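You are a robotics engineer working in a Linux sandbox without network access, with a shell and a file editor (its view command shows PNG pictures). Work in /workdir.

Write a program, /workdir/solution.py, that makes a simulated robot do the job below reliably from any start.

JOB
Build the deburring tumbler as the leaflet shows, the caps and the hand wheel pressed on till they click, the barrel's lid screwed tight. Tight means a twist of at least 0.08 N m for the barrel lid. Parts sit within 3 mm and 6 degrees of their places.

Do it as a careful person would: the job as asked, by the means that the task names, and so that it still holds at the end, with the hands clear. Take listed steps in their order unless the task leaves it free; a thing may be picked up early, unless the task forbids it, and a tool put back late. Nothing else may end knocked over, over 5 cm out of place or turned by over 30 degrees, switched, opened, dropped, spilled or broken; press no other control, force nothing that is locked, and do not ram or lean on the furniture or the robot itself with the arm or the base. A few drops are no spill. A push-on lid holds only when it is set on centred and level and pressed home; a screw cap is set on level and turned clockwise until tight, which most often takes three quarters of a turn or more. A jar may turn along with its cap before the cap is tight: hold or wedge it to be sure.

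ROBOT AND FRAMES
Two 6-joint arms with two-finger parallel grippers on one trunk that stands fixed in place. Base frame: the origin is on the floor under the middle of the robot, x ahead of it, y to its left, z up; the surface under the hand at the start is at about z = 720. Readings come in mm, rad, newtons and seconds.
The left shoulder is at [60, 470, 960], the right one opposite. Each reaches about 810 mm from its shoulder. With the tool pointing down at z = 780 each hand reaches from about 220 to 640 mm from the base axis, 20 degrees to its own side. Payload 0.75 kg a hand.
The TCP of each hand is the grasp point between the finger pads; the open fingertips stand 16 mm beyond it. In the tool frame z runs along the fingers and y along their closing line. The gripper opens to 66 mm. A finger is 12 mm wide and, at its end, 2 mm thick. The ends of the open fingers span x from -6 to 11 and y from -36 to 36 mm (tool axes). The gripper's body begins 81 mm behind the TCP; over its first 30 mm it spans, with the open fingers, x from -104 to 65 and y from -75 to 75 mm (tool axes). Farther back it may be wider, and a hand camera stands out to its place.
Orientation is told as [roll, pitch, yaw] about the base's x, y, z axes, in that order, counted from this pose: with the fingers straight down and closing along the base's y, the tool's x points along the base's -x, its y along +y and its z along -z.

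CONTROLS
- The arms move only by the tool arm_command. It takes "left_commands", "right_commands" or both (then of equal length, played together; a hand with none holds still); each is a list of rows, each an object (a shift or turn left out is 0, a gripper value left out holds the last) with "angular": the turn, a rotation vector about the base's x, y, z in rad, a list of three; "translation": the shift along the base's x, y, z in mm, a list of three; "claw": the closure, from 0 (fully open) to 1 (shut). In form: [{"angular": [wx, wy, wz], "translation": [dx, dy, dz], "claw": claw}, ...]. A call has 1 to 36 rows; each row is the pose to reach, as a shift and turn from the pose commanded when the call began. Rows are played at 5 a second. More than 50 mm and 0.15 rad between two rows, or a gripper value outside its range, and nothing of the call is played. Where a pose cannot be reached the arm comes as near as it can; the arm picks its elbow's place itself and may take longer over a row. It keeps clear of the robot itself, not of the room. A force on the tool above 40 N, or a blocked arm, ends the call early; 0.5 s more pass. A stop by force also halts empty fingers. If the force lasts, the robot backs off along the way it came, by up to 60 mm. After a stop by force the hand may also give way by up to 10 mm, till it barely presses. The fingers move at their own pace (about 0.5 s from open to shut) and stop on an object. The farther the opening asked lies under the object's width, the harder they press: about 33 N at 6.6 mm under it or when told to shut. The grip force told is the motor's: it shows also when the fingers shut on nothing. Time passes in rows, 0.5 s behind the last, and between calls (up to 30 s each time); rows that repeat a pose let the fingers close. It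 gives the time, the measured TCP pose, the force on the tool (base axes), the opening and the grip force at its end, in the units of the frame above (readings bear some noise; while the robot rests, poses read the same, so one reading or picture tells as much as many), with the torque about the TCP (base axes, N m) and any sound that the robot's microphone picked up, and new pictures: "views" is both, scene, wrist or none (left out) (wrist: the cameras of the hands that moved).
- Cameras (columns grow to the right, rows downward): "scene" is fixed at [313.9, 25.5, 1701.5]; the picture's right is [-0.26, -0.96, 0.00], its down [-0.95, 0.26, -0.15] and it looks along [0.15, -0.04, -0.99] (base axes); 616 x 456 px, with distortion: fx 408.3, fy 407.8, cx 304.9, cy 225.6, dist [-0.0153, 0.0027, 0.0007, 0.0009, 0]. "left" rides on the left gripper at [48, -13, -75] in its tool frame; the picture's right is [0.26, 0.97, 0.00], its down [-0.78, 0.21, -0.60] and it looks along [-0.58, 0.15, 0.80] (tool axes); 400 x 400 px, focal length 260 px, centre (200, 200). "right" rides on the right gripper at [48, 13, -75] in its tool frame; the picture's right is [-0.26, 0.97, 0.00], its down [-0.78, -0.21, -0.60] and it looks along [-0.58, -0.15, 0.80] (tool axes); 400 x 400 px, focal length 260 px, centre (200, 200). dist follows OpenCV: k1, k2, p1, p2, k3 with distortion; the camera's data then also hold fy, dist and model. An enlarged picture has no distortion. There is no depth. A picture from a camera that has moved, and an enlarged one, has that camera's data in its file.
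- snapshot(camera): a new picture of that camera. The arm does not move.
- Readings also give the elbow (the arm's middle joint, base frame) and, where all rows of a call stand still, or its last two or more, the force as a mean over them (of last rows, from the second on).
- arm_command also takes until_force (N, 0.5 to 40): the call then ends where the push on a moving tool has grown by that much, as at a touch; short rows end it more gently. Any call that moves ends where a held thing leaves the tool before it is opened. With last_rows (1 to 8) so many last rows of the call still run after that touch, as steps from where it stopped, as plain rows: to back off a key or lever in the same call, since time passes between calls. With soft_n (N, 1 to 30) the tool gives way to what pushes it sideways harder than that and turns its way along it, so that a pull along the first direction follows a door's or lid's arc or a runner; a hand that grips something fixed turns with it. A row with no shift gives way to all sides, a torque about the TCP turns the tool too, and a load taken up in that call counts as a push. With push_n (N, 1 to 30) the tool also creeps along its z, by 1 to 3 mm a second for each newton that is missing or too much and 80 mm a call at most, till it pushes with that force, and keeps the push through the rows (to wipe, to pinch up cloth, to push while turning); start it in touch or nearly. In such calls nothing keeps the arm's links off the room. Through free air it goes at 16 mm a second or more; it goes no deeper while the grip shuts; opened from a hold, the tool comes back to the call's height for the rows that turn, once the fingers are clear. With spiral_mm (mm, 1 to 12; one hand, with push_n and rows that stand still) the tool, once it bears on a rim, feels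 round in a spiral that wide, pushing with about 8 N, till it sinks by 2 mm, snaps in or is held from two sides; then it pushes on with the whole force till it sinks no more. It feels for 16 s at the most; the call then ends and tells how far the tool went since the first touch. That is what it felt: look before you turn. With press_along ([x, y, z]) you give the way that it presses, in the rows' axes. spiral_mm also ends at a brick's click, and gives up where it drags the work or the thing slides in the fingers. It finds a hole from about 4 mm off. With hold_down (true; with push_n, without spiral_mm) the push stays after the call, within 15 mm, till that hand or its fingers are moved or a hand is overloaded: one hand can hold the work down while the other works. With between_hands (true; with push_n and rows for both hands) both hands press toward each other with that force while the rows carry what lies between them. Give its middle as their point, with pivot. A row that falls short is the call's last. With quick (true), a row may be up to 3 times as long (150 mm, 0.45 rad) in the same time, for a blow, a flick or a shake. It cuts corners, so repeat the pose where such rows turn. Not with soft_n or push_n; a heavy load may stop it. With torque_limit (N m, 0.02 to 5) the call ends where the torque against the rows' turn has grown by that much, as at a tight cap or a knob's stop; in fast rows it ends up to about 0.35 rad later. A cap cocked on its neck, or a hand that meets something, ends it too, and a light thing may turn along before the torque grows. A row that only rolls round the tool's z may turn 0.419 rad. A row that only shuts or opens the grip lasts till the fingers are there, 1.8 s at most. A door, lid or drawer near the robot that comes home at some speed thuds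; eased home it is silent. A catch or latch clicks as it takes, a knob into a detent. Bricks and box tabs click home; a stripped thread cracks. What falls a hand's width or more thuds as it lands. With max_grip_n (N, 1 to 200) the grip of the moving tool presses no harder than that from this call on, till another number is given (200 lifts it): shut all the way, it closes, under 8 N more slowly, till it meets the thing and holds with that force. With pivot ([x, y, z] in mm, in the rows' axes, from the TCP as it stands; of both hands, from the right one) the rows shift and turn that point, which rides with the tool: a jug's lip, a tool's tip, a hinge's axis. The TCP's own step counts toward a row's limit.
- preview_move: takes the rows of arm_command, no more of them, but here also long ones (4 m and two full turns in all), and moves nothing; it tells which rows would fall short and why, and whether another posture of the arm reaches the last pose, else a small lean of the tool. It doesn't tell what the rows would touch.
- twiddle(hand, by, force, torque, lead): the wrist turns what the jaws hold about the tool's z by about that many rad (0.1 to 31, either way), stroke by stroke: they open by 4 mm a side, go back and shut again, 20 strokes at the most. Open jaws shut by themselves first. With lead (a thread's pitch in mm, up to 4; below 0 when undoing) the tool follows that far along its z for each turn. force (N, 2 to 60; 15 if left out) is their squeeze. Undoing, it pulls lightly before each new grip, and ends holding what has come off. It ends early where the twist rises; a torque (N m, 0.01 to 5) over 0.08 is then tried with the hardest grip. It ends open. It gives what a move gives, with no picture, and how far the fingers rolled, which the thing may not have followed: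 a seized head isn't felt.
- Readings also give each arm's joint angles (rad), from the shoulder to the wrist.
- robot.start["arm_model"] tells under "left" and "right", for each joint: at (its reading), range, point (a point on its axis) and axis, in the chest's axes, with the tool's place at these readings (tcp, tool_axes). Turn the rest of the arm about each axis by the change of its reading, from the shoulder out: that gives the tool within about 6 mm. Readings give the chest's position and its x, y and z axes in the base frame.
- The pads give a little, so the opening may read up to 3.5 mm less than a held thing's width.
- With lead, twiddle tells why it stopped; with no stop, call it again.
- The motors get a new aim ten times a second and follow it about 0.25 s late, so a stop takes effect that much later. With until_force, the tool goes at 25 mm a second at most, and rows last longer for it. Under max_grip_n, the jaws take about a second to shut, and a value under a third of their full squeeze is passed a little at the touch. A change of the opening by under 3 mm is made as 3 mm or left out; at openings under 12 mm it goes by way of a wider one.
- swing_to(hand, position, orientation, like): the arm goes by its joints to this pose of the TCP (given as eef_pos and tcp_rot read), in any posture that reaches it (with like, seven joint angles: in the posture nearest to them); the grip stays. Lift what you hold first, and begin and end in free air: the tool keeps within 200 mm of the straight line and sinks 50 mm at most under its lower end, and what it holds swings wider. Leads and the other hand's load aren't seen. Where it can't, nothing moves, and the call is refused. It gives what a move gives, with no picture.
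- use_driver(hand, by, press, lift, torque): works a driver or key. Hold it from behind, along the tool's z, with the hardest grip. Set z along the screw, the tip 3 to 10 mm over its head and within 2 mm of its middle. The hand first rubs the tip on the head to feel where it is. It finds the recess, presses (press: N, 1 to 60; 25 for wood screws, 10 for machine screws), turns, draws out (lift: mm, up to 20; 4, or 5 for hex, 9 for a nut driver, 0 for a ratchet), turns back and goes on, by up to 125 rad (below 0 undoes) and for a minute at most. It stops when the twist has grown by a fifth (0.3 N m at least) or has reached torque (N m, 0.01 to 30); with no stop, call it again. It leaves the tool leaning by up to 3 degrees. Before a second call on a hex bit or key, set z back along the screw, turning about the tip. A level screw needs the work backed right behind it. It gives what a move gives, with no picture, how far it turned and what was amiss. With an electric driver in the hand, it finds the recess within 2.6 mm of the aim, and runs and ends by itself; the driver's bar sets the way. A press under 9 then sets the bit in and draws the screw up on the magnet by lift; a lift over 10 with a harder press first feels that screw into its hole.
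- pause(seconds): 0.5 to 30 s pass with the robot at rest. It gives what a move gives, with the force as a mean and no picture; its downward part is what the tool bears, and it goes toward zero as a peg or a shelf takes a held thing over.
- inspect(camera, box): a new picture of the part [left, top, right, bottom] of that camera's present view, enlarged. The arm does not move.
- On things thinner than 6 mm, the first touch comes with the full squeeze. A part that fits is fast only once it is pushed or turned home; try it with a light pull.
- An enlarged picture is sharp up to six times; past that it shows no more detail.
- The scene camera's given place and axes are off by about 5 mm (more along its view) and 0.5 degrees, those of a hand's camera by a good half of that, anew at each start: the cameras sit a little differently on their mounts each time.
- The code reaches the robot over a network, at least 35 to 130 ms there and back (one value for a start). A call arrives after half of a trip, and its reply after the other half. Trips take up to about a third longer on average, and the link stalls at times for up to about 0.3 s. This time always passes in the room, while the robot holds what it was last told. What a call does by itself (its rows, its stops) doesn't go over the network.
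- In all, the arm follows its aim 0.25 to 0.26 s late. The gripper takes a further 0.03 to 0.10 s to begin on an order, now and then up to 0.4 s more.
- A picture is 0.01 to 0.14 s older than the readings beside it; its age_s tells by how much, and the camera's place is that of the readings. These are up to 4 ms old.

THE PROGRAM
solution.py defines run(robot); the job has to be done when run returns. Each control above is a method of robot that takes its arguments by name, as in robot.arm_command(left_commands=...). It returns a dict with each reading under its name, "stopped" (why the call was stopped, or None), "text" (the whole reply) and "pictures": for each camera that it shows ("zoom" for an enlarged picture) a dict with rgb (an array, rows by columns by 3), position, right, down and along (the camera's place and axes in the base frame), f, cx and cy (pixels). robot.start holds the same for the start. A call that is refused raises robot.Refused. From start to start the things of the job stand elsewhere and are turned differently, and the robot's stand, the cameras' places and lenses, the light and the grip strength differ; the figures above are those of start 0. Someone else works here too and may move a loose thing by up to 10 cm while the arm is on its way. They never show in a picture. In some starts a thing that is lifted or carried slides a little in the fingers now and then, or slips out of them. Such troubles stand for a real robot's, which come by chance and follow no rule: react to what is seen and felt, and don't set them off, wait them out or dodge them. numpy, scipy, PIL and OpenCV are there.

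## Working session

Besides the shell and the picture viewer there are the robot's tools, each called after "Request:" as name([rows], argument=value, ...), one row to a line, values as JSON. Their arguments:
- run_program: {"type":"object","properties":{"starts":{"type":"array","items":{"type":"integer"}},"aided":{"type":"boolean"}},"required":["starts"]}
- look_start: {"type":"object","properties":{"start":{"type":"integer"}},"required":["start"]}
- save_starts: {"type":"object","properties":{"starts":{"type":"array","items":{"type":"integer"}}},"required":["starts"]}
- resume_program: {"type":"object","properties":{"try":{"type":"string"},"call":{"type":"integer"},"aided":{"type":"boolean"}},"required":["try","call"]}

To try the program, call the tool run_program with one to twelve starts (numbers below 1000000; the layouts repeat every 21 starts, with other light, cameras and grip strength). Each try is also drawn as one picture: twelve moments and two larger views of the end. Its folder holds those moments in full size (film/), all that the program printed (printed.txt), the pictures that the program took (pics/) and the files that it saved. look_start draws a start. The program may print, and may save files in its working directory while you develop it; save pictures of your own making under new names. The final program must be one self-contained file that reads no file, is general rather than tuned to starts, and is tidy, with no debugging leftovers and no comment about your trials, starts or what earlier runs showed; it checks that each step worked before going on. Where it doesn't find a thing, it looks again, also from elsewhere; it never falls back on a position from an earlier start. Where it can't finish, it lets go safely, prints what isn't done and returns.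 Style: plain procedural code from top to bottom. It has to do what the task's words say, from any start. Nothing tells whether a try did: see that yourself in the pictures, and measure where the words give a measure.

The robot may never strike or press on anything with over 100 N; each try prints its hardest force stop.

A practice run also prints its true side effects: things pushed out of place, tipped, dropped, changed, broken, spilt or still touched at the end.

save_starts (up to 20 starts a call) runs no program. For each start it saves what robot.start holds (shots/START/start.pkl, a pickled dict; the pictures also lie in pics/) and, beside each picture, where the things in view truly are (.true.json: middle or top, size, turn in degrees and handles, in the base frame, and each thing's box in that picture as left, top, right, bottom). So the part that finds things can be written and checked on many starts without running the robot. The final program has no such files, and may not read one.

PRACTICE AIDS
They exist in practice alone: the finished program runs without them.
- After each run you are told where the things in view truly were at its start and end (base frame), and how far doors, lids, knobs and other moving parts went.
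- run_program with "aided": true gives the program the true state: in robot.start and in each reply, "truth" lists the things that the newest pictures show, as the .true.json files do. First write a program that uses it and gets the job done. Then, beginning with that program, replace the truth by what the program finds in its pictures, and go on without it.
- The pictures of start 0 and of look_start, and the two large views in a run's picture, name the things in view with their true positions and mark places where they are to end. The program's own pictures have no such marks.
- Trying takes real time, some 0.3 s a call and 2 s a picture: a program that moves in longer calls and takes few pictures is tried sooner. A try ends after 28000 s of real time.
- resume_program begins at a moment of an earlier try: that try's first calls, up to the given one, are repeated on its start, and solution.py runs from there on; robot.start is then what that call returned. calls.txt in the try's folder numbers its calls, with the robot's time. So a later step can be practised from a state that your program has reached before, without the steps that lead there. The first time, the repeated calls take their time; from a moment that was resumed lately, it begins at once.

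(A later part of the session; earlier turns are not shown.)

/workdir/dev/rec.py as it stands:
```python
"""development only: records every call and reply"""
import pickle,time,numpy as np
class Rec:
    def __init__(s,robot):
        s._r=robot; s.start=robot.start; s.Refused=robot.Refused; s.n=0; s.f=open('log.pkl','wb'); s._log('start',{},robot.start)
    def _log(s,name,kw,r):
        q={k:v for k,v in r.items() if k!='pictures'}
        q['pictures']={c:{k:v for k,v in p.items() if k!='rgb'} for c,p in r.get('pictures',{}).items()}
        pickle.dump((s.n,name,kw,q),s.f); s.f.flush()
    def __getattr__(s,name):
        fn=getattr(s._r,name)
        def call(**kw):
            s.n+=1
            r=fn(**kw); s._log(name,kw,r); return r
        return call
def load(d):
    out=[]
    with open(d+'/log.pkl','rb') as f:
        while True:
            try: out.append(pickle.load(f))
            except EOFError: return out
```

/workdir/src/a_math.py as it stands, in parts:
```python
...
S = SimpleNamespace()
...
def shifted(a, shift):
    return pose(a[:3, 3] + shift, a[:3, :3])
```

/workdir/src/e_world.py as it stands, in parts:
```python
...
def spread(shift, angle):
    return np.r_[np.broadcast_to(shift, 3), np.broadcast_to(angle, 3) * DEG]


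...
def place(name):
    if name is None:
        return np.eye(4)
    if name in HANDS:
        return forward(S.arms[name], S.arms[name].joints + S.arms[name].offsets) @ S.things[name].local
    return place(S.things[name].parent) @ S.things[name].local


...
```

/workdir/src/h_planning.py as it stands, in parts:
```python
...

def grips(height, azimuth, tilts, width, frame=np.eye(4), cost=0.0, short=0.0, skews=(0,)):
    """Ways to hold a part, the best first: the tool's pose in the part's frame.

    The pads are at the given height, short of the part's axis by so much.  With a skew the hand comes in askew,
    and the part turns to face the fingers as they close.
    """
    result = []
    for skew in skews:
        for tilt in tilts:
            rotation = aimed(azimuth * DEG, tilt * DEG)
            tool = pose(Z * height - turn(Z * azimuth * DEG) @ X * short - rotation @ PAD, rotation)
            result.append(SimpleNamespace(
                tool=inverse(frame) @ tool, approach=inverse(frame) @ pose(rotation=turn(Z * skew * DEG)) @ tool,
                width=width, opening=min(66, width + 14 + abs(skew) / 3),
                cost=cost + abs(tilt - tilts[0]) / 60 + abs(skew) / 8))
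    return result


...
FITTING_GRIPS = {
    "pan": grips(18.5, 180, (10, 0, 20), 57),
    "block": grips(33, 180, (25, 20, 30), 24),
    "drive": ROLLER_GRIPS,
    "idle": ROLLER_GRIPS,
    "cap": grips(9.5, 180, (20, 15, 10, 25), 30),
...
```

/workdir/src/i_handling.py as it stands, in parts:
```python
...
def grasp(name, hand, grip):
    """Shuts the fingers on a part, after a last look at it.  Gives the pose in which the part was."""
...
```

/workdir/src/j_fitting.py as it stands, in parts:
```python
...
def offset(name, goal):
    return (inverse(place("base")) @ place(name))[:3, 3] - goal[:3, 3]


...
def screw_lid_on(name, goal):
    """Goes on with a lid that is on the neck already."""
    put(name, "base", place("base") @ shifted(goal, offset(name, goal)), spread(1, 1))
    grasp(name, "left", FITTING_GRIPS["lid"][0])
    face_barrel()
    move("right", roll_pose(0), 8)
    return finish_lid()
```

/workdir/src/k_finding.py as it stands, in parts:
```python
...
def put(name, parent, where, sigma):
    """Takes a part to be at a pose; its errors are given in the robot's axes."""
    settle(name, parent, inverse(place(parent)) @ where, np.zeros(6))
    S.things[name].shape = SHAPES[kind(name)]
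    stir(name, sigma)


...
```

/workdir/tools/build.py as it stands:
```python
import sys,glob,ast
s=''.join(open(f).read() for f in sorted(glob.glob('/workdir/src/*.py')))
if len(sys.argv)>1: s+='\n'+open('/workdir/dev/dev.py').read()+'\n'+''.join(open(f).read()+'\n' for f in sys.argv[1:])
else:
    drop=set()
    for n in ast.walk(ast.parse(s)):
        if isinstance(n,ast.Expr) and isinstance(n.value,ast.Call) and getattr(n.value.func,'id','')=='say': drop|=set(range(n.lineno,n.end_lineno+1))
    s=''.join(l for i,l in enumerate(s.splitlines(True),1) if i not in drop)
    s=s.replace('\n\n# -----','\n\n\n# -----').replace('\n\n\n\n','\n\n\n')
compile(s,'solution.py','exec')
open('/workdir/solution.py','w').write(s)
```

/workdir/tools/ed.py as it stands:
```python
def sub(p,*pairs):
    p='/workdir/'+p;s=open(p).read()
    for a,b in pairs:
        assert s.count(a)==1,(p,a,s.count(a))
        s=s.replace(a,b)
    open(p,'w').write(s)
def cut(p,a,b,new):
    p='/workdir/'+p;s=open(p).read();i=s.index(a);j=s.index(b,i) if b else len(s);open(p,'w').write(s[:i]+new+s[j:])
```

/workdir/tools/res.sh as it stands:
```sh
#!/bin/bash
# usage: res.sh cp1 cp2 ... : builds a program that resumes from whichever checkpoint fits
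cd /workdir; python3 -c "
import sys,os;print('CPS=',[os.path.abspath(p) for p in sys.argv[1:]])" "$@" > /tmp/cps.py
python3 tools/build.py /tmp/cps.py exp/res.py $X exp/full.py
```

```bash
cd /workdir && cat src/f_motion.py && cat src/k_finding.py | sed -n 250,407p
```

```text
# ---------------------------------------------------------------- moving
# A joint moves only when its aim leads it by its friction's worth, so each aim is set ahead by that much.

STIFFNESS = np.array([72.0, 195.0, 175.0, 40.0, 42.0, 20.0])


def slack(arm, joints):
    """The middle and the half width of the range of leads under which each joint stands still."""
    tool, axes, points = chain(arm, joints)
    wrist, tip = np.cross(axes, points[4] - points)[:, 2], np.cross(axes, tool[:3, 3] - points)[:, 2]
    sag = (wrist * [0, 23.0, 21.1, 0, 0, 0] + tip * [0, 17.6, 7.9, 43.7, 18.8, 0]) * 1e-6
    return sag, np.array([2.7, 2.75, 10.3, 2.2, 2.7, 1.9]) * 1e-3 + abs(sag) * [0, 0.57, -0.53, 0, 0, 0]


def at_rest(arm, joints):
    """The aim under which the joints stay, pressing on nothing."""
    return joints + slack(arm, joints)[0]


def joints_for(hand, target, near=None):
    """The readings at which the hand truly is at the target."""
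    arm = S.arms[hand]
    flange = target @ inverse(S.things[hand].local)
    near = (arm.joints if near is None else near) + arm.offsets
    joints = posture(arm, flange, near, 603.0, -0.02)
    if joints is None:
        raise Trouble(f"the {hand} arm cannot reach {np.round(target[:3, 3])}")
    return refine(arm, flange, joints, near[3]) - arm.offsets


def cut_short(hand, reply):
    return reply["stopped"] or (hand + " hand out of reach" in reply["text"] and "out of reach")


def command(aims, claw=None, **options):
    """Plays a list of joint aims for each hand that is given."""
    for hand, path in aims.items():
        start = forward(S.arms[hand], S.arms[hand].aim)
        steps = [difference(forward(S.arms[hand], joints), start) for joints in path]
        options[hand + "_commands"] = [dict(translation=step[:3].tolist(), angular=step[3:].tolist(),
                                            **({} if claw is None else {"claw": claw})) for step in steps]
    reply = take_readings(S.robot.arm_command(**options))
    for hand, path in aims.items():
        arm = S.arms[hand]
        arm.aim = path[-1]
        if cut_short(hand, reply):
            arm.aim, arm.wish, arm.bias, arm.in_step = at_rest(arm, arm.joints), arm.joints, np.zeros(6), False
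    return reply


def take_aim(hand):
    """Makes the commanded pose known again, in free air."""
    arm = S.arms[hand]
    if not arm.in_step:
        arm.aim = at_rest(arm, arm.joints)
        aim = forward(arm, arm.aim)
        take_readings(S.robot.swing_to(hand=hand, position=aim[:3, 3].tolist(), like=S.readings[hand + "_joint angles"],
                                       orientation=Rotation.from_matrix(aim[:3, :3] @ FLIP).as_euler("xyz").tolist()))
        arm.in_step = True


def lead(hand, path, start):
    """The aims under which the joints follow a path."""
    arm = S.arms[hand]
    centre, band = slack(arm, start)
    share, aims = np.clip((arm.aim - arm.bias - start - centre) / band, -1, 1), []
    for last, joints in zip([start, *path], path):
        centre, band = slack(arm, joints)
        share = np.clip(share + (joints - last) / 0.0012, -1, 1)
        aims.append(joints + centre + share * band)
    return aims


def paced(hand, path, pace):
    """Points along a joint path, one for each row, that start and stop gently."""
    poses = [forward(S.arms[hand], joints) for joints in path]
    steps = np.array([difference(b, a) for a, b in zip(poses, poses[1:])])
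    rows = np.r_[0, np.cumsum(np.max([np.linalg.norm(steps[:, :3], axis=1) / pace,
                                      np.linalg.norm(steps[:, 3:], axis=1) / min(0.1, pace / 150),
                                      abs(np.diff(path, axis=0)).max(1) / 0.15], axis=0) + 1e-6)]
    count = int(np.ceil(rows[-1])) + 2
    speed = np.minimum(1.0, np.minimum(np.arange(count) + 1, count - np.arange(count)) / 3)
    marks = np.cumsum(speed) / speed.sum() * rows[-1]
    return np.array([np.interp(marks, rows, column) for column in np.transpose(path)]).T


def divided(arm, aims):
    """The aims, with more between those that lie too far apart for one row."""
    result = [arm.aim]
    for aim in aims:
        step = difference(forward(arm, aim), forward(arm, result[-1]))
        result += list(np.linspace(result[-1], aim, int(max(norm(step[:3]) / 45, norm(step[3:]) / 0.13)) + 2)[1:])
    return result[1:]


def follow(hand, path, pace=30.0, claw=None, bias=np.zeros(6)):
    """Moves along a joint path, at about pace mm a row.  The bias is a further lead, which makes a force."""
    arm = S.arms[hand]
    aims = lead(hand, paced(hand, path, pace), path[0])
    aims = divided(arm, aims + np.linspace(arm.bias, bias, 4)[np.minimum(np.arange(len(aims)) + 1, 3)])
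    arm.wish, arm.bias = path[-1], bias
    for part in np.array_split(aims, (len(aims) + 35) // 36):
        reason = cut_short(hand, command({hand: part}, claw))
        if reason:
            raise Trouble(f"the {hand} arm did not get there: {reason}")


def straight(hand, start, targets):
    """A joint path that takes the tool along lines from one pose to the next."""
    path = [start]
    for target in targets:
        now = forward(S.arms[hand], path[-1] + S.arms[hand].offsets) @ S.things[hand].local
        step = difference(target, now)
        count = int(max(norm(step[:3]) / 20, norm(step[3:]) / 0.08)) + 1
        for share in np.arange(1, count + 1) / count:
            path.append(joints_for(hand, nudged(now, step * share), path[-1]))
    return path


def move(hand, target, pace=15.0, claw=None):
    follow(hand, straight(hand, S.arms[hand].joints, [target]), pace, claw)


def bias_for(arm, force, point):
    """The lead that makes the hand push with a force (N) at a point."""
    return jacobian(arm, arm.joints + arm.offsets, point)[:3].T @ force / 1000 / STIFFNESS


def press(hand, targets, force, point, pace=1.5):
    """Goes through poses while pushing."""
    follow(hand, straight(hand, S.arms[hand].wish, targets), pace, bias=bias_for(S.arms[hand], force, point))


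def relax(hand):
    """Stops pressing, and stays."""
    arm = S.arms[hand]
    rest = at_rest(arm, arm.joints)
    command({hand: np.linspace(arm.aim, rest, int(abs(rest - arm.aim).sum() / 0.06) + 3)[1:]})
    arm.wish, arm.bias = arm.joints, np.zeros(6)


def trim(hand, target, tolerance=(1.0, 1.0, 1.5), tries=5):
    """Corrects the hand's pose in small steps, each time moving only the joints that are off."""
    arm = S.arms[hand]
    extra = np.zeros(6)
    for _ in range(tries):
        miss = difference(target, place(hand))
        if np.all(abs(miss[:3]) < tolerance) and norm(miss[3:]) < 0.7 * DEG:
            return
        before, (centre, band) = arm.joints, slack(arm, arm.joints)
        slope = jacobian(arm, arm.joints) / np.r_[np.broadcast_to(tolerance, 3), [0.6 * DEG] * 3][:, None]
        wanted, chosen = miss / np.r_[np.broadcast_to(tolerance, 3), [0.6 * DEG] * 3], np.ones(6, bool)
        for _ in range(6):
            step = np.zeros(6)
            step[chosen] = np.linalg.solve(slope[:, chosen].T @ slope[:, chosen] + 400 * np.eye(chosen.sum()),
                                           slope[:, chosen].T @ wanted)
            least = np.where(chosen, abs(step), 1).argmin()
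            if abs(step[least]) > 0.002 or chosen.sum() == 1:
                break
            chosen[least] = False
        command({hand: [before + step + centre + np.sign(step) * (band + extra)]})
        arm.wish = arm.joints
        extra = np.where(chosen & (abs(arm.joints - before) < 0.3 * abs(step)), extra + 0.002, 0)


def set_claw(hand, width):
    command({hand: [S.arms[hand].aim]}, float(np.clip(1 - width / 66, 0, 1)))


def shut(hand, width, force=200):
    """Shuts the fingers on something that is about so wide."""
    command({hand: [S.arms[hand].aim]}, 1.0, max_grip_n=force)
    if S.arms[hand].width > width + 2.5:
        command({hand: [S.arms[hand].aim] * 4}, 1.0)
    if not width - 6 < S.arms[hand].width < width + 2.5:
        raise Trouble(f"the {hand} fingers stopped at {S.arms[hand].width} mm, not at about {width}")
    observe(view, "drive")
    eye, vote = view.place[:3, 3], 0.0
    for end in (1, -1):
        axis = apply(place("drive"), np.arange(86, 101, 2)[:, None] * Z * end)
        across = unit(np.cross(axis[0] - eye, place("drive")[:3, 2]))
        pixels = project(view, np.array([axis, axis + 8 * across, axis - 8 * across]))
        steel, *beside = lookup(likeness(view, "grey"), pixels)
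        in_sight = in_frame(view, pixels).all(0) & ~hidden(eye, axis, in_the_way(view, "drive"), 3)
        vote += end * np.mean(in_sight * (steel * (1 - np.maximum(*beside)) - (1 - steel)))
    say("long shaft", view.camera, round(vote, 2))
    return vote


def orient_drive():
    """Makes sure which end of the drive roller is the long one."""
    vote = long_shaft(scene_view_of(place("drive")[:3, 3], 110))
    for hand, azimuth in (("right", 0.5), ("left", 0), ("right", -0.5)):
        if abs(vote) < 1.3 and view_from(hand, place("drive")[:3, 3], azimuth, 0, 260):
            vote += long_shaft(hand_view(hand))
            park(hand)
    if vote < 0:
        relabel("drive", pose(rotation=turn(X * np.pi)))


def put(name, parent, where, sigma):
    """Takes a part to be at a pose; its errors are given in the robot's axes."""
    settle(name, parent, inverse(place(parent)) @ where, np.zeros(6))
    S.things[name].shape = SHAPES[kind(name)]
    stir(name, sigma)


def forget(name):
    """Takes a part's place to be unknown.  Gives where it was last."""
    if name not in S.things:
        return place("base")[:3, 3]
    last = apply(place(name), SHAPES[kind(name)].middle)
    adopt(name, "table")
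    S.things[name].shape = None
    return last


# ---------------------------------------------------------------- finding a part that has fallen

def relief(name, spots):
    """The height of whatever else lies under each of the spots."""
    heights = np.full(spots.shape[:-1], place("table")[2, 3])
    for shape, back, _ in surroundings(name):
        for planes in shape.solids:
            normals = planes[:, :3] @ back[:3, :3]
            rise = np.where(abs(normals[:, 2]) < 1e-6, 1e-6, normals[:, 2])
            levels = -(spots @ normals[:, :2].T + planes[:, :3] @ back[:3, 3] + planes[:, 3]) / rise
            top, bottom = levels[..., rise > 0].min(-1), levels[..., rise < 0].max(-1)
            heights = np.where(top > bottom, np.maximum(heights, top), heights)
    return heights


def ways_to_lie(name, spot, rest, count):
    """Axes with which a part may lie flat or lean on something near a spot, each with the places of its middle."""
    shape, random = SHAPES[kind(name)], np.random.default_rng(0)
    half, flat = int(shape.radius) + 30, count // 8
    heights = relief(name, spot[:2] + np.mgrid[-half:half + 1, -half:half + 1].transpose(1, 2, 0))
    shifts = np.mgrid[-28:29:4, -28:29:4].reshape(2, -1).T
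    points = np.vstack([cloud(shape)[::len(cloud(shape)) // 150 + 1], *shape.bodies]) - shape.middle
    for index in range(count):
        tilt = np.r_[random.normal(size=2), 0] * min(0.3, 12 / shape.radius) * (index >= flat)
        rotation = turn(tilt) @ turn(Z * 2 * np.pi * (index + random.random() * (index >= flat)) / flat) @ rest
        turned = points @ rotation.T
        cells = shifts[:, None] + np.round(turned[:, :2]).astype(int) + half
        levels = (heights[cells[..., 0], cells[..., 1]] - turned[:, 2]).max(1)
        keep = (levels + turned[:, 2].min() > place("table")[2, 3] + 0.5) | (index < flat)
        if keep.any():
            yield rotation, np.c_[spot[:2] + shifts, levels][keep]


def resemblance(view, part, rotation, places):
    """How well a picture shows a part with these axes, for each place of its middle."""
    shape, centre = SHAPES[part], places.mean(0)
    rows = visible_edges(view, shape, pose(centre - rotation @ shape.middle, rotation), [], margin=-1000)
    points, tangents, inward, weight = (row[::len(row) // 60 + 1] for row in rows)
    normals = edge_geometry(view, points, tangents, inward, centre)[1]
    blur = round(2 * view.focal / norm(centre - view.place[:3, 3]))
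    pixels = project(view, points + (places - centre)[:, None])
    return edge_scores(view, blur, KINDS[part][0], pixels, normals) @ weight / weight.sum()


def fit_fallen(views, part, frame):
    """The score and the pose of a part, fitted in several pictures from a guess."""
    shape, scores = SHAPES[part], []
    errors = lever(pose(apply(frame, shape.middle)), frame[:3, 3]) * spread(3, 2 + 100 / shape.radius)
    covariance = errors @ errors.T
    for view in views * 2:
        covariance = covariance + errors @ errors.T / 25
        change, evidence, share, _ = match(view, shape, frame, covariance, view.blockers)
        frame, covariance = nudged(frame, change), np.linalg.inv(np.linalg.inv(covariance) + evidence)
        scores.append(share + agreement(view, part, frame, view.fingers))
    return np.mean(scores[len(views):]), frame


def views_of(name):
    """Pictures of the spot where a part is thought to be, from the scene camera and from two sides."""
    spot, radius = middle(name), S.things[name].shape.radius
    views = [scene_view_of(spot, radius + 70)]
    views[0].blockers, views[0].fingers = in_the_way(views[0], name), []
    for hand in sorted(HANDS, key=lambda hand: norm(spot - S.arms[hand].shoulder)):
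        for azimuth in (0.6, -0.6):
            if len(views) < 3 and view_from(hand, spot, azimuth, 0, 170 + radius / 2):
                view = hand_view(hand)
                observe(view, "base")
                view.place, view.blockers = place(hand + " camera"), in_the_way(view, name)
                view.fingers = [(finger_shape(S.arms[hand].width), place(hand))]
                views.append(view)
        park(hand)
    return views


def lay_to_rest(name, frame):
    """Takes a part to lie in a pose, or flat on the table if it nearly does so."""
    part, rotation, sigma = kind(name), frame[:3, :3], spread(1.5, 3)
    centre = apply(frame, SHAPES[part].middle)
    if part in ROUND + ROLLERS:
        rotation = rotation @ turn(Z * np.arctan2(rotation[2, 1], rotation[2, 0]))
    frame = pose(centre - rotation @ SHAPES[part].middle, rotation)
    for up in [side * axis for axis in np.eye(3) for side in (1, -1) if angle_between(rotation @ axis * side, Z) < 9 * DEG]:
        flat = shifted(resting(part, turn_onto(rotation @ up, Z) @ rotation), [*centre[:2], place("table")[2, 3]])
        if centre[2] - apply(flat, SHAPES[part].middle)[2] < 3:
            frame, sigma = flat, spread([1.5, 1.5, 0.03], [0.03, 0.03, 3])
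    put(name, "table", frame, sigma)


def track_down(name, last):
    """Finds a part however it lies, beginning near where it was last.  Tells whether it found it."""
    part, shape, best = kind(name), SHAPES[kind(name)], (0.0, None)
    family = {"pale", "grey", "black"} if KINDS[part][0] in ("pale", "grey", "black") else {KINDS[part][0]}
    known = [(thing.shape, place(other)) for other, thing in S.things.items() if thing.shape and other != "base"
             and (KINDS[kind(other)][0] in family if other in PARTS else other != "rest" or part not in ROLLERS)]
    spots = [spot for spot, _, area, _ in blotches(scene_view(apply(place("base"), WORK_AREA)), part, known)
             if KINDS[part][1] / 2 < area < KINDS[part][2] * 1.5]
    for spot in sorted(spots, key=lambda spot: norm(spot - last))[:3] + [np.r_[last[:2], place("table")[2, 3] + 20]]:
        put(name, "table", pose(spot - shape.middle), np.zeros(6))
        try:
            views = views_of(name)
        finally:
            forget(name)
        for rest in RESTS[part]:
            guesses = []
            for rotation, places in ways_to_lie(name, spot, rest, 1600 // len(RESTS[part])):
                scores = sum(resemblance(view, part, rotation, places) for view in views)
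                guesses.append((scores.max(), pose(places[scores.argmax()] - rotation @ shape.middle, rotation)))
            guesses.sort(key=lambda guess: -guess[0])
            fits = [fit_fallen(views, part, frame) for _, frame in guesses[:20 // len(RESTS[part])]]
            say("track", name, len(views), round(guesses[0][0], 2), [round(fit[0], 2) for fit in fits])
            best = max([best] + fits, key=lambda fit: fit[0])
        if best[0] > 1.25:
            break
    if best[0] > 1.0:
        lay_to_rest(name, best[1])
        say("tracked", name, round(best[0], 2), inbase(name), true(name))
    return best[0] > 1.0
```

```bash
cd /workdir && python3 - <<'E'
exec(open('/workdir/tools/ed.py').read())
sub('src/j_fitting.py',
('''    """Goes on with a lid that is on the neck already."""
    put(name, "base", place("base") @ shifted(goal, offset(name, goal)), spread(1, 1))
    grasp(name, "left", FITTING_GRIPS["lid"][0])
''','''    """Goes on with a lid that is on the neck already.  The fingers open less, to keep clear of the caps."""
    put(name, "base", place("base") @ shifted(goal, offset(name, goal)), spread(1, 1))
    S.mishaps[name] = 0
    grasp(name, "left", SimpleNamespace(**{**vars(FITTING_GRIPS["lid"][0]), "opening": 39}))
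'''))
E
tools/res.sh runs/066_start293/cp_13lid_687.pkl; cat exp/res.py | head -40; grep -n "687\]\|68[89]\]\|69[0-9]\]\|70[0-9]\]\|71[0-3]\]" runs/066_start293/dev.txt | cut -c1-200 | head -50
```

```text
def set_up(robot):
    import glob
    best=None
    for p in CPS:
        d=pickle.load(open(p,'rb'))[1]
        e=norm(np.array(d['readings']['right_joint angles'])-robot.start['right_joint angles'])+abs(d['readings']['clock']-robot.start['clock'])*1e-3
        if best is None or e<best[0]: best=e,p
    restore(robot,best[1]);take_readings(robot.start);say('restored',best)
    after_restore()
def after_restore():
    if 'lid' in S.fitted:
        for t in steps_left():
            n=[n for n in PARTS if kind(n)==t.part and n not in S.fitted][0]
            S.things[n].shape=SHAPES[t.part];S.fitted[n]=t;fix_in_place(n)
490:[687]   obs scene 2671 lid 0.87 [-0.67  0.32 -0.02  0.03 -0.13 -0.  ] sd [0.59 0.53 1.   0.72 0.73 0.69]
491:[687] survey [('lid', '[-48.86  -0.49  80.69  35.63 -84.42 -35.52]')]
492:[687] checkpoint 13lid_687
493:[689]   obs left 259 lid 0.85 [-0.69  0.66 -0.88  0.02  0.04  0.03] sd [1.32 1.31 1.3  1.04 1.04 1.04]
494:[699]   obs left 259 lid 0.9 [-0.59 -0.68 -1.39 -0.07  0.04 -0.16] sd [0.87 0.83 0.98 0.95 0.96 1.05]
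495:[705]   obs left 259 lid 0.83 [-0.11 -0.35 -0.01 -0.05  0.05 -0.08] sd [0.58 0.4  0.67 0.93 0.94 0.86]
496:[706] TROUBLE the lid is not between the fingers
497:[711]   obs scene 2161 base 0.8 [ 0.04 -0.02 -0.08  0.02  0.03 -0.01] sd [0.71 0.72 0.67 0.09 0.1  0.41]
498:[712]   obs scene 2161 barrel 0.95 [-0.2  -0.33 -0.74  0.33 -0.33  0.16] sd [0.42 0.35 1.45 1.29 1.3  0.3 ]
499:[712] in place barrel 0.9522323921939253 0.94 [ 41.22  -0.51  79.05   0.59 -89.33  -0.33]
500:[712]   obs scene 2161 wheel 0.89 [-0.69  0.67 -0.23 -0.11  0.1  -0.14] sd [0.48 0.5  0.73 0.51 0.51 0.51]
501:[712] in place wheel 0.8932105847804798 0.33 [ 91.01 -21.93  47.07   0.1   89.86  -0.1 ]
502:[712]   obs scene 2161 cap 1 0.95 [-0.92  0.31 -0.7   1.75  3.46 -0.67] sd [0.43 0.44 0.78 0.51 0.51 0.51]
503:[712] in place cap 1 0.9545815315934345 0.65 [ 72.43 -21.87  46.32  -3.69  -1.19  -0.67]
504:[712]   obs scene 2161 cap 4 0.85 [ 0.17 -0.24  0.15 -0.13 -0.15 -0.04] sd [0.44 0.43 0.77 0.51 0.51 0.51]
505:[712] in place cap 4 0.8486960683897552 0.1 [72.05 21.29 47.13  0.2   0.02 -0.04]
506:[712]   obs scene 2161 cap 3 0.99 [-0.58  0.56 -0.55  2.66  2.72 -0.29] sd [0.44 0.43 0.79 0.51 0.51 0.51]
507:[712] in place cap 3 0.9903617703197901 0.63 [-71.99 -21.81  46.47  -3.8   -0.03  -0.29]
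508:[712]   obs scene 2161 cap 2 0.99 [ 0.14 -0.24  0.09 -0.1   0.01  0.06] sd [0.43 0.44 0.79 0.51 0.51 0.51]
509:[712] in place cap 2 0.9886124305926725 0.09 [-71.93  21.27  47.09   0.06  -0.08   0.06]
510:[713]   obs scene 2674 lid 0.91 [ 0.02 -0.28  0.12  0.02 -0.01  0.08] sd [0.8  0.75 0.9  0.89 0.89 0.77]
511:[713] survey [('lid', '[-48.07  -0.79  79.52  35.12 -85.16 -35.27]')]
512:[713] checkpoint 13lid_713
```

Request:
resume_program(try="066_start293", call=687, aided=true)

```text
start 293: the program ran to its end; ended at 1085 s after 155 calls; force stops 0; side effects: none; picture: runs/067_start293/film.png
truly, at the start (base frame, mm): chip pan middle [402.0, 3.0, 730.0], turned -133.0 degrees; bearing block middle [603.0, 25.0, 743.0], turned -144.0 degrees; bearing block middle [561.0, 128.0, 743.0], turned -144.0 degrees; bearing block middle [524.0, 111.0, 743.0], turned -132.0 degrees; bearing block middle [549.0, 40.0, 743.0], turned -145.0 degrees; drive roller middle [583.0, -188.0, 740.0], turned 143.0 degrees; idle roller middle [629.0, -210.0, 740.0], turned 143.0 degrees; tumbler barrel middle [717.0, -89.0, 769.0], turned 20.0 degrees; bearing cap middle [250.0, -208.0, 726.0], turned -165.0 degrees; bearing cap middle [351.0, -85.0, 726.0], turned -137.0 degrees; bearing cap middle [280.0, -147.0, 726.0], turned -127.0 degrees; bearing cap middle [348.0, -228.0, 726.0], turned -138.0 degrees; hand wheel middle [421.0, -219.0, 729.0], turned 54.0 degrees; barrel lid middle [364.0, -288.0, 727.0], turned 80.0 degrees; leaflet middle [675.0, -361.0, 853.0], turned -135.0 degrees; tumbler base middle [491.0, -110.0, 730.0], turned -135.0 degrees
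truly, at the end (base frame, mm): chip pan middle [491.0, -108.0, 740.0], turned -135.0 degrees; bearing block middle [527.0, -43.0, 753.0], turned -135.0 degrees; bearing block middle [456.0, -175.0, 753.0], turned -135.0 degrees; bearing block middle [558.0, -74.0, 753.0], turned -135.0 degrees; bearing block middle [426.0, -145.0, 753.0], turned -135.0 degrees; drive roller middle [468.0, -103.0, 767.0], turned 135.0 degrees; idle roller middle [507.0, -125.0, 767.0], turned 135.0 degrees; tumbler barrel middle [496.0, -106.0, 797.0], turned -45.0 degrees; bearing cap middle [527.0, -43.0, 773.0], turned 45.0 degrees; bearing cap middle [456.0, -175.0, 773.0], turned -135.0 degrees; bearing cap middle [426.0, -145.0, 773.0], turned -135.0 degrees; bearing cap middle [558.0, -74.0, 773.0], turned -135.0 degrees; hand wheel middle [405.0, -166.0, 767.0], turned 135.0 degrees; barrel lid middle [527.0, -74.0, 797.0], turned 135.0 degrees; leaflet middle [675.0, -361.0, 853.0], turned -135.0 degrees; tumbler base middle [491.0, -110.0, 730.0], turned -135.0 degrees
The tumbler is built.
```

```bash
cd /workdir && grep -v "obs \|in place" runs/067_start293/dev.txt | cut -c1-170 | awk '!/twist/ || NR%6==0' | tail -n 60; cat runs/067_start293/printed.txt | tail
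```

```text
[687] restored (0.006367764362830037, '/workdir/runs/066_start293/cp_13lid_687.pkl')
[693] survey [('lid', '[-48.74  -0.68  80.67  35.56 -84.38 -35.59]')]
[693] checkpoint 13lid_693
[703] barrel [-0.8  -0.39  0.82] [-0.79 -0.12 -0.3 ] TRUE tumbler barrel [-5.7  0.  77. ] yaw 135.0 tilt 90 base [491.0, -110.0, 730.0] -135.0
[707] height 90.46776065077778 [-0.83 -0.36 -0.12]
[710] held [-0.46 -0.62  0.89] TRUE tumbler barrel [-5.7  0.  78. ] yaw 135.0 tilt 90 base [491.0, -110.0, 730.0] -135.0
[717] height 90.21217170311242 [-1.95  0.53  1.65]
[718] held [-1.33  0.33  1.21] TRUE tumbler barrel [-6.4  0.7 78. ] yaw 135.0 tilt 90 base [491.0, -110.0, 730.0] -135.0
[721] twist 0.04571679103241936
[725] height 89.91064000652989 [0.05 1.   1.27]
[725] held [0.05 1.   1.27] TRUE tumbler barrel [-4.9  0.7 78. ] yaw 135.0 tilt 90 base [491.0, -110.0, 730.0] -135.0
[729] twist 0.03577056123053372
[732] height 89.62271317818669 [1.69 0.27 0.73]
[735] held [-1.49  0.71  2.34] TRUE tumbler barrel [-6.4  0.7 80. ] yaw 134.0 tilt 90 base [491.0, -110.0, 730.0] -135.0
[740] twist 0.15264897685531081
[742] height 89.38210381308156 [-1.32  2.16  3.78]
[745] held [-1.03  0.65  3.37] TRUE tumbler barrel [-6.4  0.7 81. ] yaw -45.0 tilt 90 base [491.0, -110.0, 730.0] -135.0
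[752] height 89.07712926451381 [-1.97  2.07  6.27]
[753] held [-0.94  0.19  0.71] TRUE tumbler barrel [-6.4  0.7 78. ] yaw -45.0 tilt 90 base [491.0, -110.0, 730.0] -135.0
[760] height 88.6699211173717 [-0.34  0.36 -0.14]
[762] held [-0.38  0.31  1.26] TRUE tumbler barrel [-6.4  0.7 79. ] yaw -45.0 tilt 90 base [491.0, -110.0, 730.0] -135.0
[769] height 88.36279850764488 [-3.45  2.12  5.23]
[772] held [ 0.87 -1.31  0.19] TRUE tumbler barrel [-4.9 -0.7 78. ] yaw -46.0 tilt 90 base [491.0, -110.0, 730.0] -135.0
[775] twist 0.003854416409013085
[779] height 88.0427990778235 [0.04 0.34 0.34]
[782] held [-1.72  0.49  1.01] TRUE tumbler barrel [-7.1  0.  79. ] yaw 135.0 tilt 90 base [491.0, -110.0, 730.0] -135.0
[786] twist 0.03592293386753204
[789] height 87.69088544913342 [-2.56  0.95  3.63]
[792] held [-0.52 -0.72 -0.38] TRUE tumbler barrel [-5.7  0.  78. ] yaw 135.0 tilt 90 base [491.0, -110.0, 730.0] -135.0
[797] twist 0.07845802799948315
[799] height 87.41558829331107 [-0.51  0.87  2.17]
[802] held [-0.27  0.85  4.18] TRUE tumbler barrel [-5.7  1.4 82. ] yaw 135.0 tilt 90 base [491.0, -110.0, 730.0] -135.0
[809] height 87.12344340110192 [0.22 1.96 3.5 ]
[812] held [-1.1   1.07  3.24] TRUE tumbler barrel [-6.4  2.1 81. ] yaw 137.0 tilt 90 base [491.0, -110.0, 730.0] -135.0
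[819] height 86.74053998614058 [-1.6   2.38  4.  ]
[820] held [-0.98  1.16  1.74] TRUE tumbler barrel [-6.4  0.7 80. ] yaw -45.0 tilt 90 base [491.0, -110.0, 730.0] -135.0
[826] final height 86.64702862504159 True
[828] held [-1.36 -0.59  1.52] TRUE tumbler barrel [-6.4 -0.7 80. ] yaw -45.0 tilt 90 base [491.0, -110.0, 730.0] -135.0
[838] survey []
[839] lean [array([-0.4,  0.2,  0.1]), array([-0.5, -0.9, -0.7]), array([-0.1,  0.2,  0.1]), array([ 0. , -0.9, -0.7])]
[841] barrel [-0.91 -0.06  0.58] [-0.91 -0.07 -0.24] TRUE tumbler barrel [-6.4  0.7 77. ] yaw -45.0 tilt 90 base [491.0, -110.0, 730.0] -135.0
[842] END 6.969828836
The tumbler is built.
```

```bash
cd /workdir && python3 - <<'E'
exec(open('/workdir/tools/ed.py').read())
sub('src/j_fitting.py',
('''SimpleNamespace(**{**vars(FITTING_GRIPS["lid"][0]), "opening": 39}))''','''grips(9, 180, (70,), 33, short=0.5, room=6)[0])'''))
sub('src/h_planning.py',
('short=0.0, skews=(0,)):','short=0.0, skews=(0,), room=14):'),
('opening=min(66, width + 14 + abs(skew) / 3)','opening=min(66, width + room + abs(skew) / 3)'))
E
ls runs/066_start290/film; tail -n 5 runs/066_start290/dev.txt | cut -c1-200
```

```text
00_0s.png
01_43s.png
02_75s.png
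03_134s.png
04_214s.png
05_293s.png
06_454s.png
07_595s.png
08_734s.png
09_905s.png
10_1060s.png
11_1241s.png
[916] lean [array([-0. ,  0.4,  0.4]), array([-0.1,  0.3,  0.3]), array([0., 0., 0.]), array([ 0.4, -0.3,  0.3])]
[918]   obs right 259 base 0.73 [-0.02  0.04 -0.01 -0.01  0.02  0.06] sd [0.95 0.96 0.72 0.26 0.26 0.28]
[918]   obs right 259 barrel 0.87 [-0.46  0.4   1.25 -0.46  0.48 -0.13] sd [0.52 1.27 0.93 1.08 1.1  0.25]
[918] barrel [-1.85 -0.32  0.43] [-1.85 -0.2  -0.12] TRUE tumbler barrel [-7.1  0.  77. ] yaw 135.0 tilt 90 base [491.0, -110.0, 730.0] -135.0
[919] END 81.846873023
```

View /workdir/runs/066_start290/film.png

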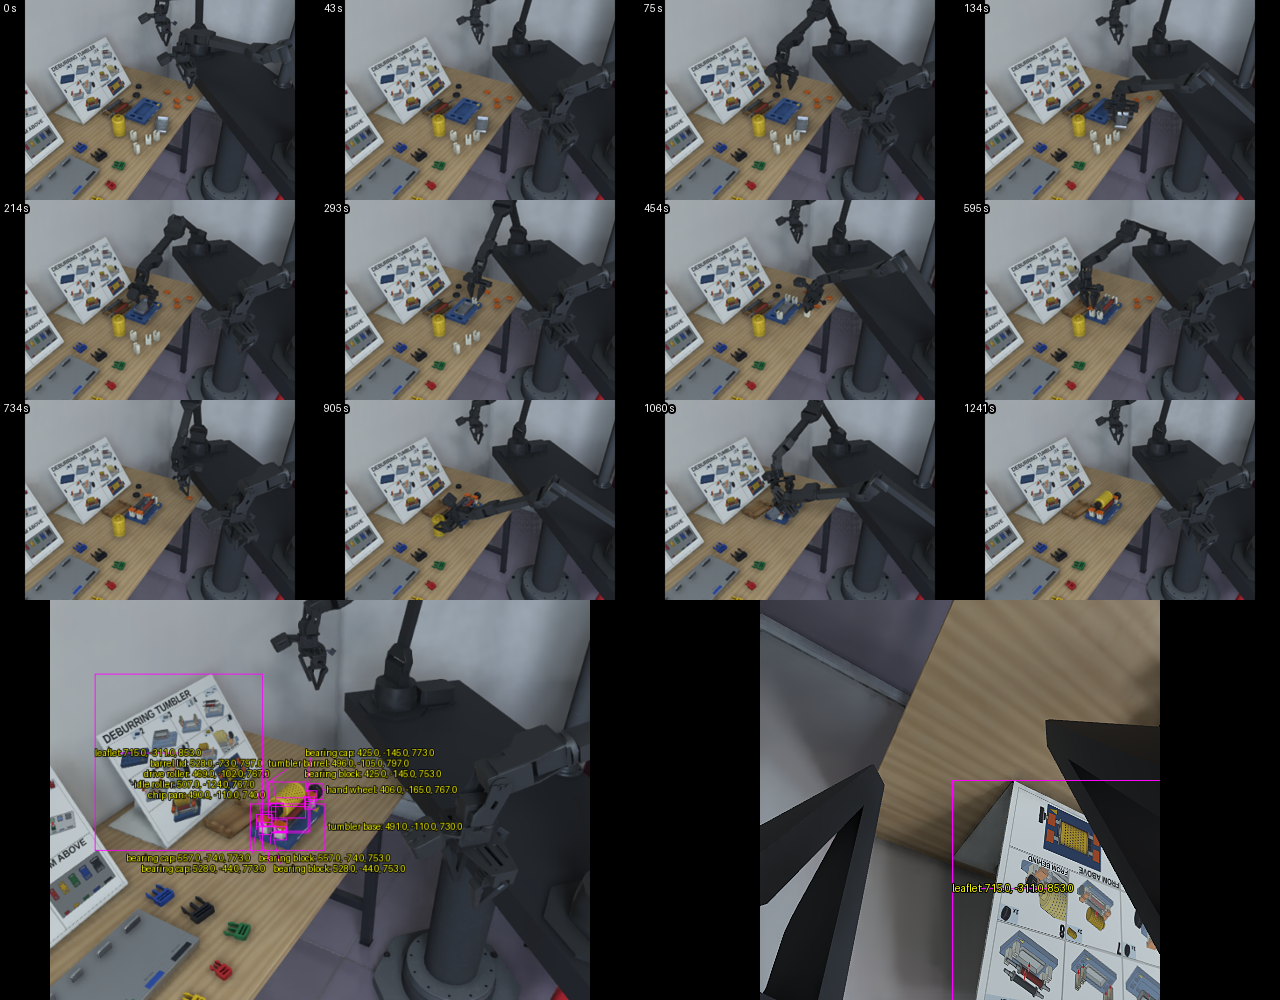

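```bash
cd /workdir && python3 tools/build.py && python3 tools/lint.py; wc -l solution.py; grep -n "say(\|true(\|pickle\|open(" solution.py | head; cp solution.py bak/solution_final2.py; rm -rf bak/src_0300; cp -r src bak/src_0300; ls runs | tail -5
```

```text
unused top: ['run']
long lines [] lines 2500
2500 solution.py
2469:def sits_true():
2488:            finished = not steps_left() and sits_true()
066_start293
066_start294
066_start295
066_start296
067_start293
```

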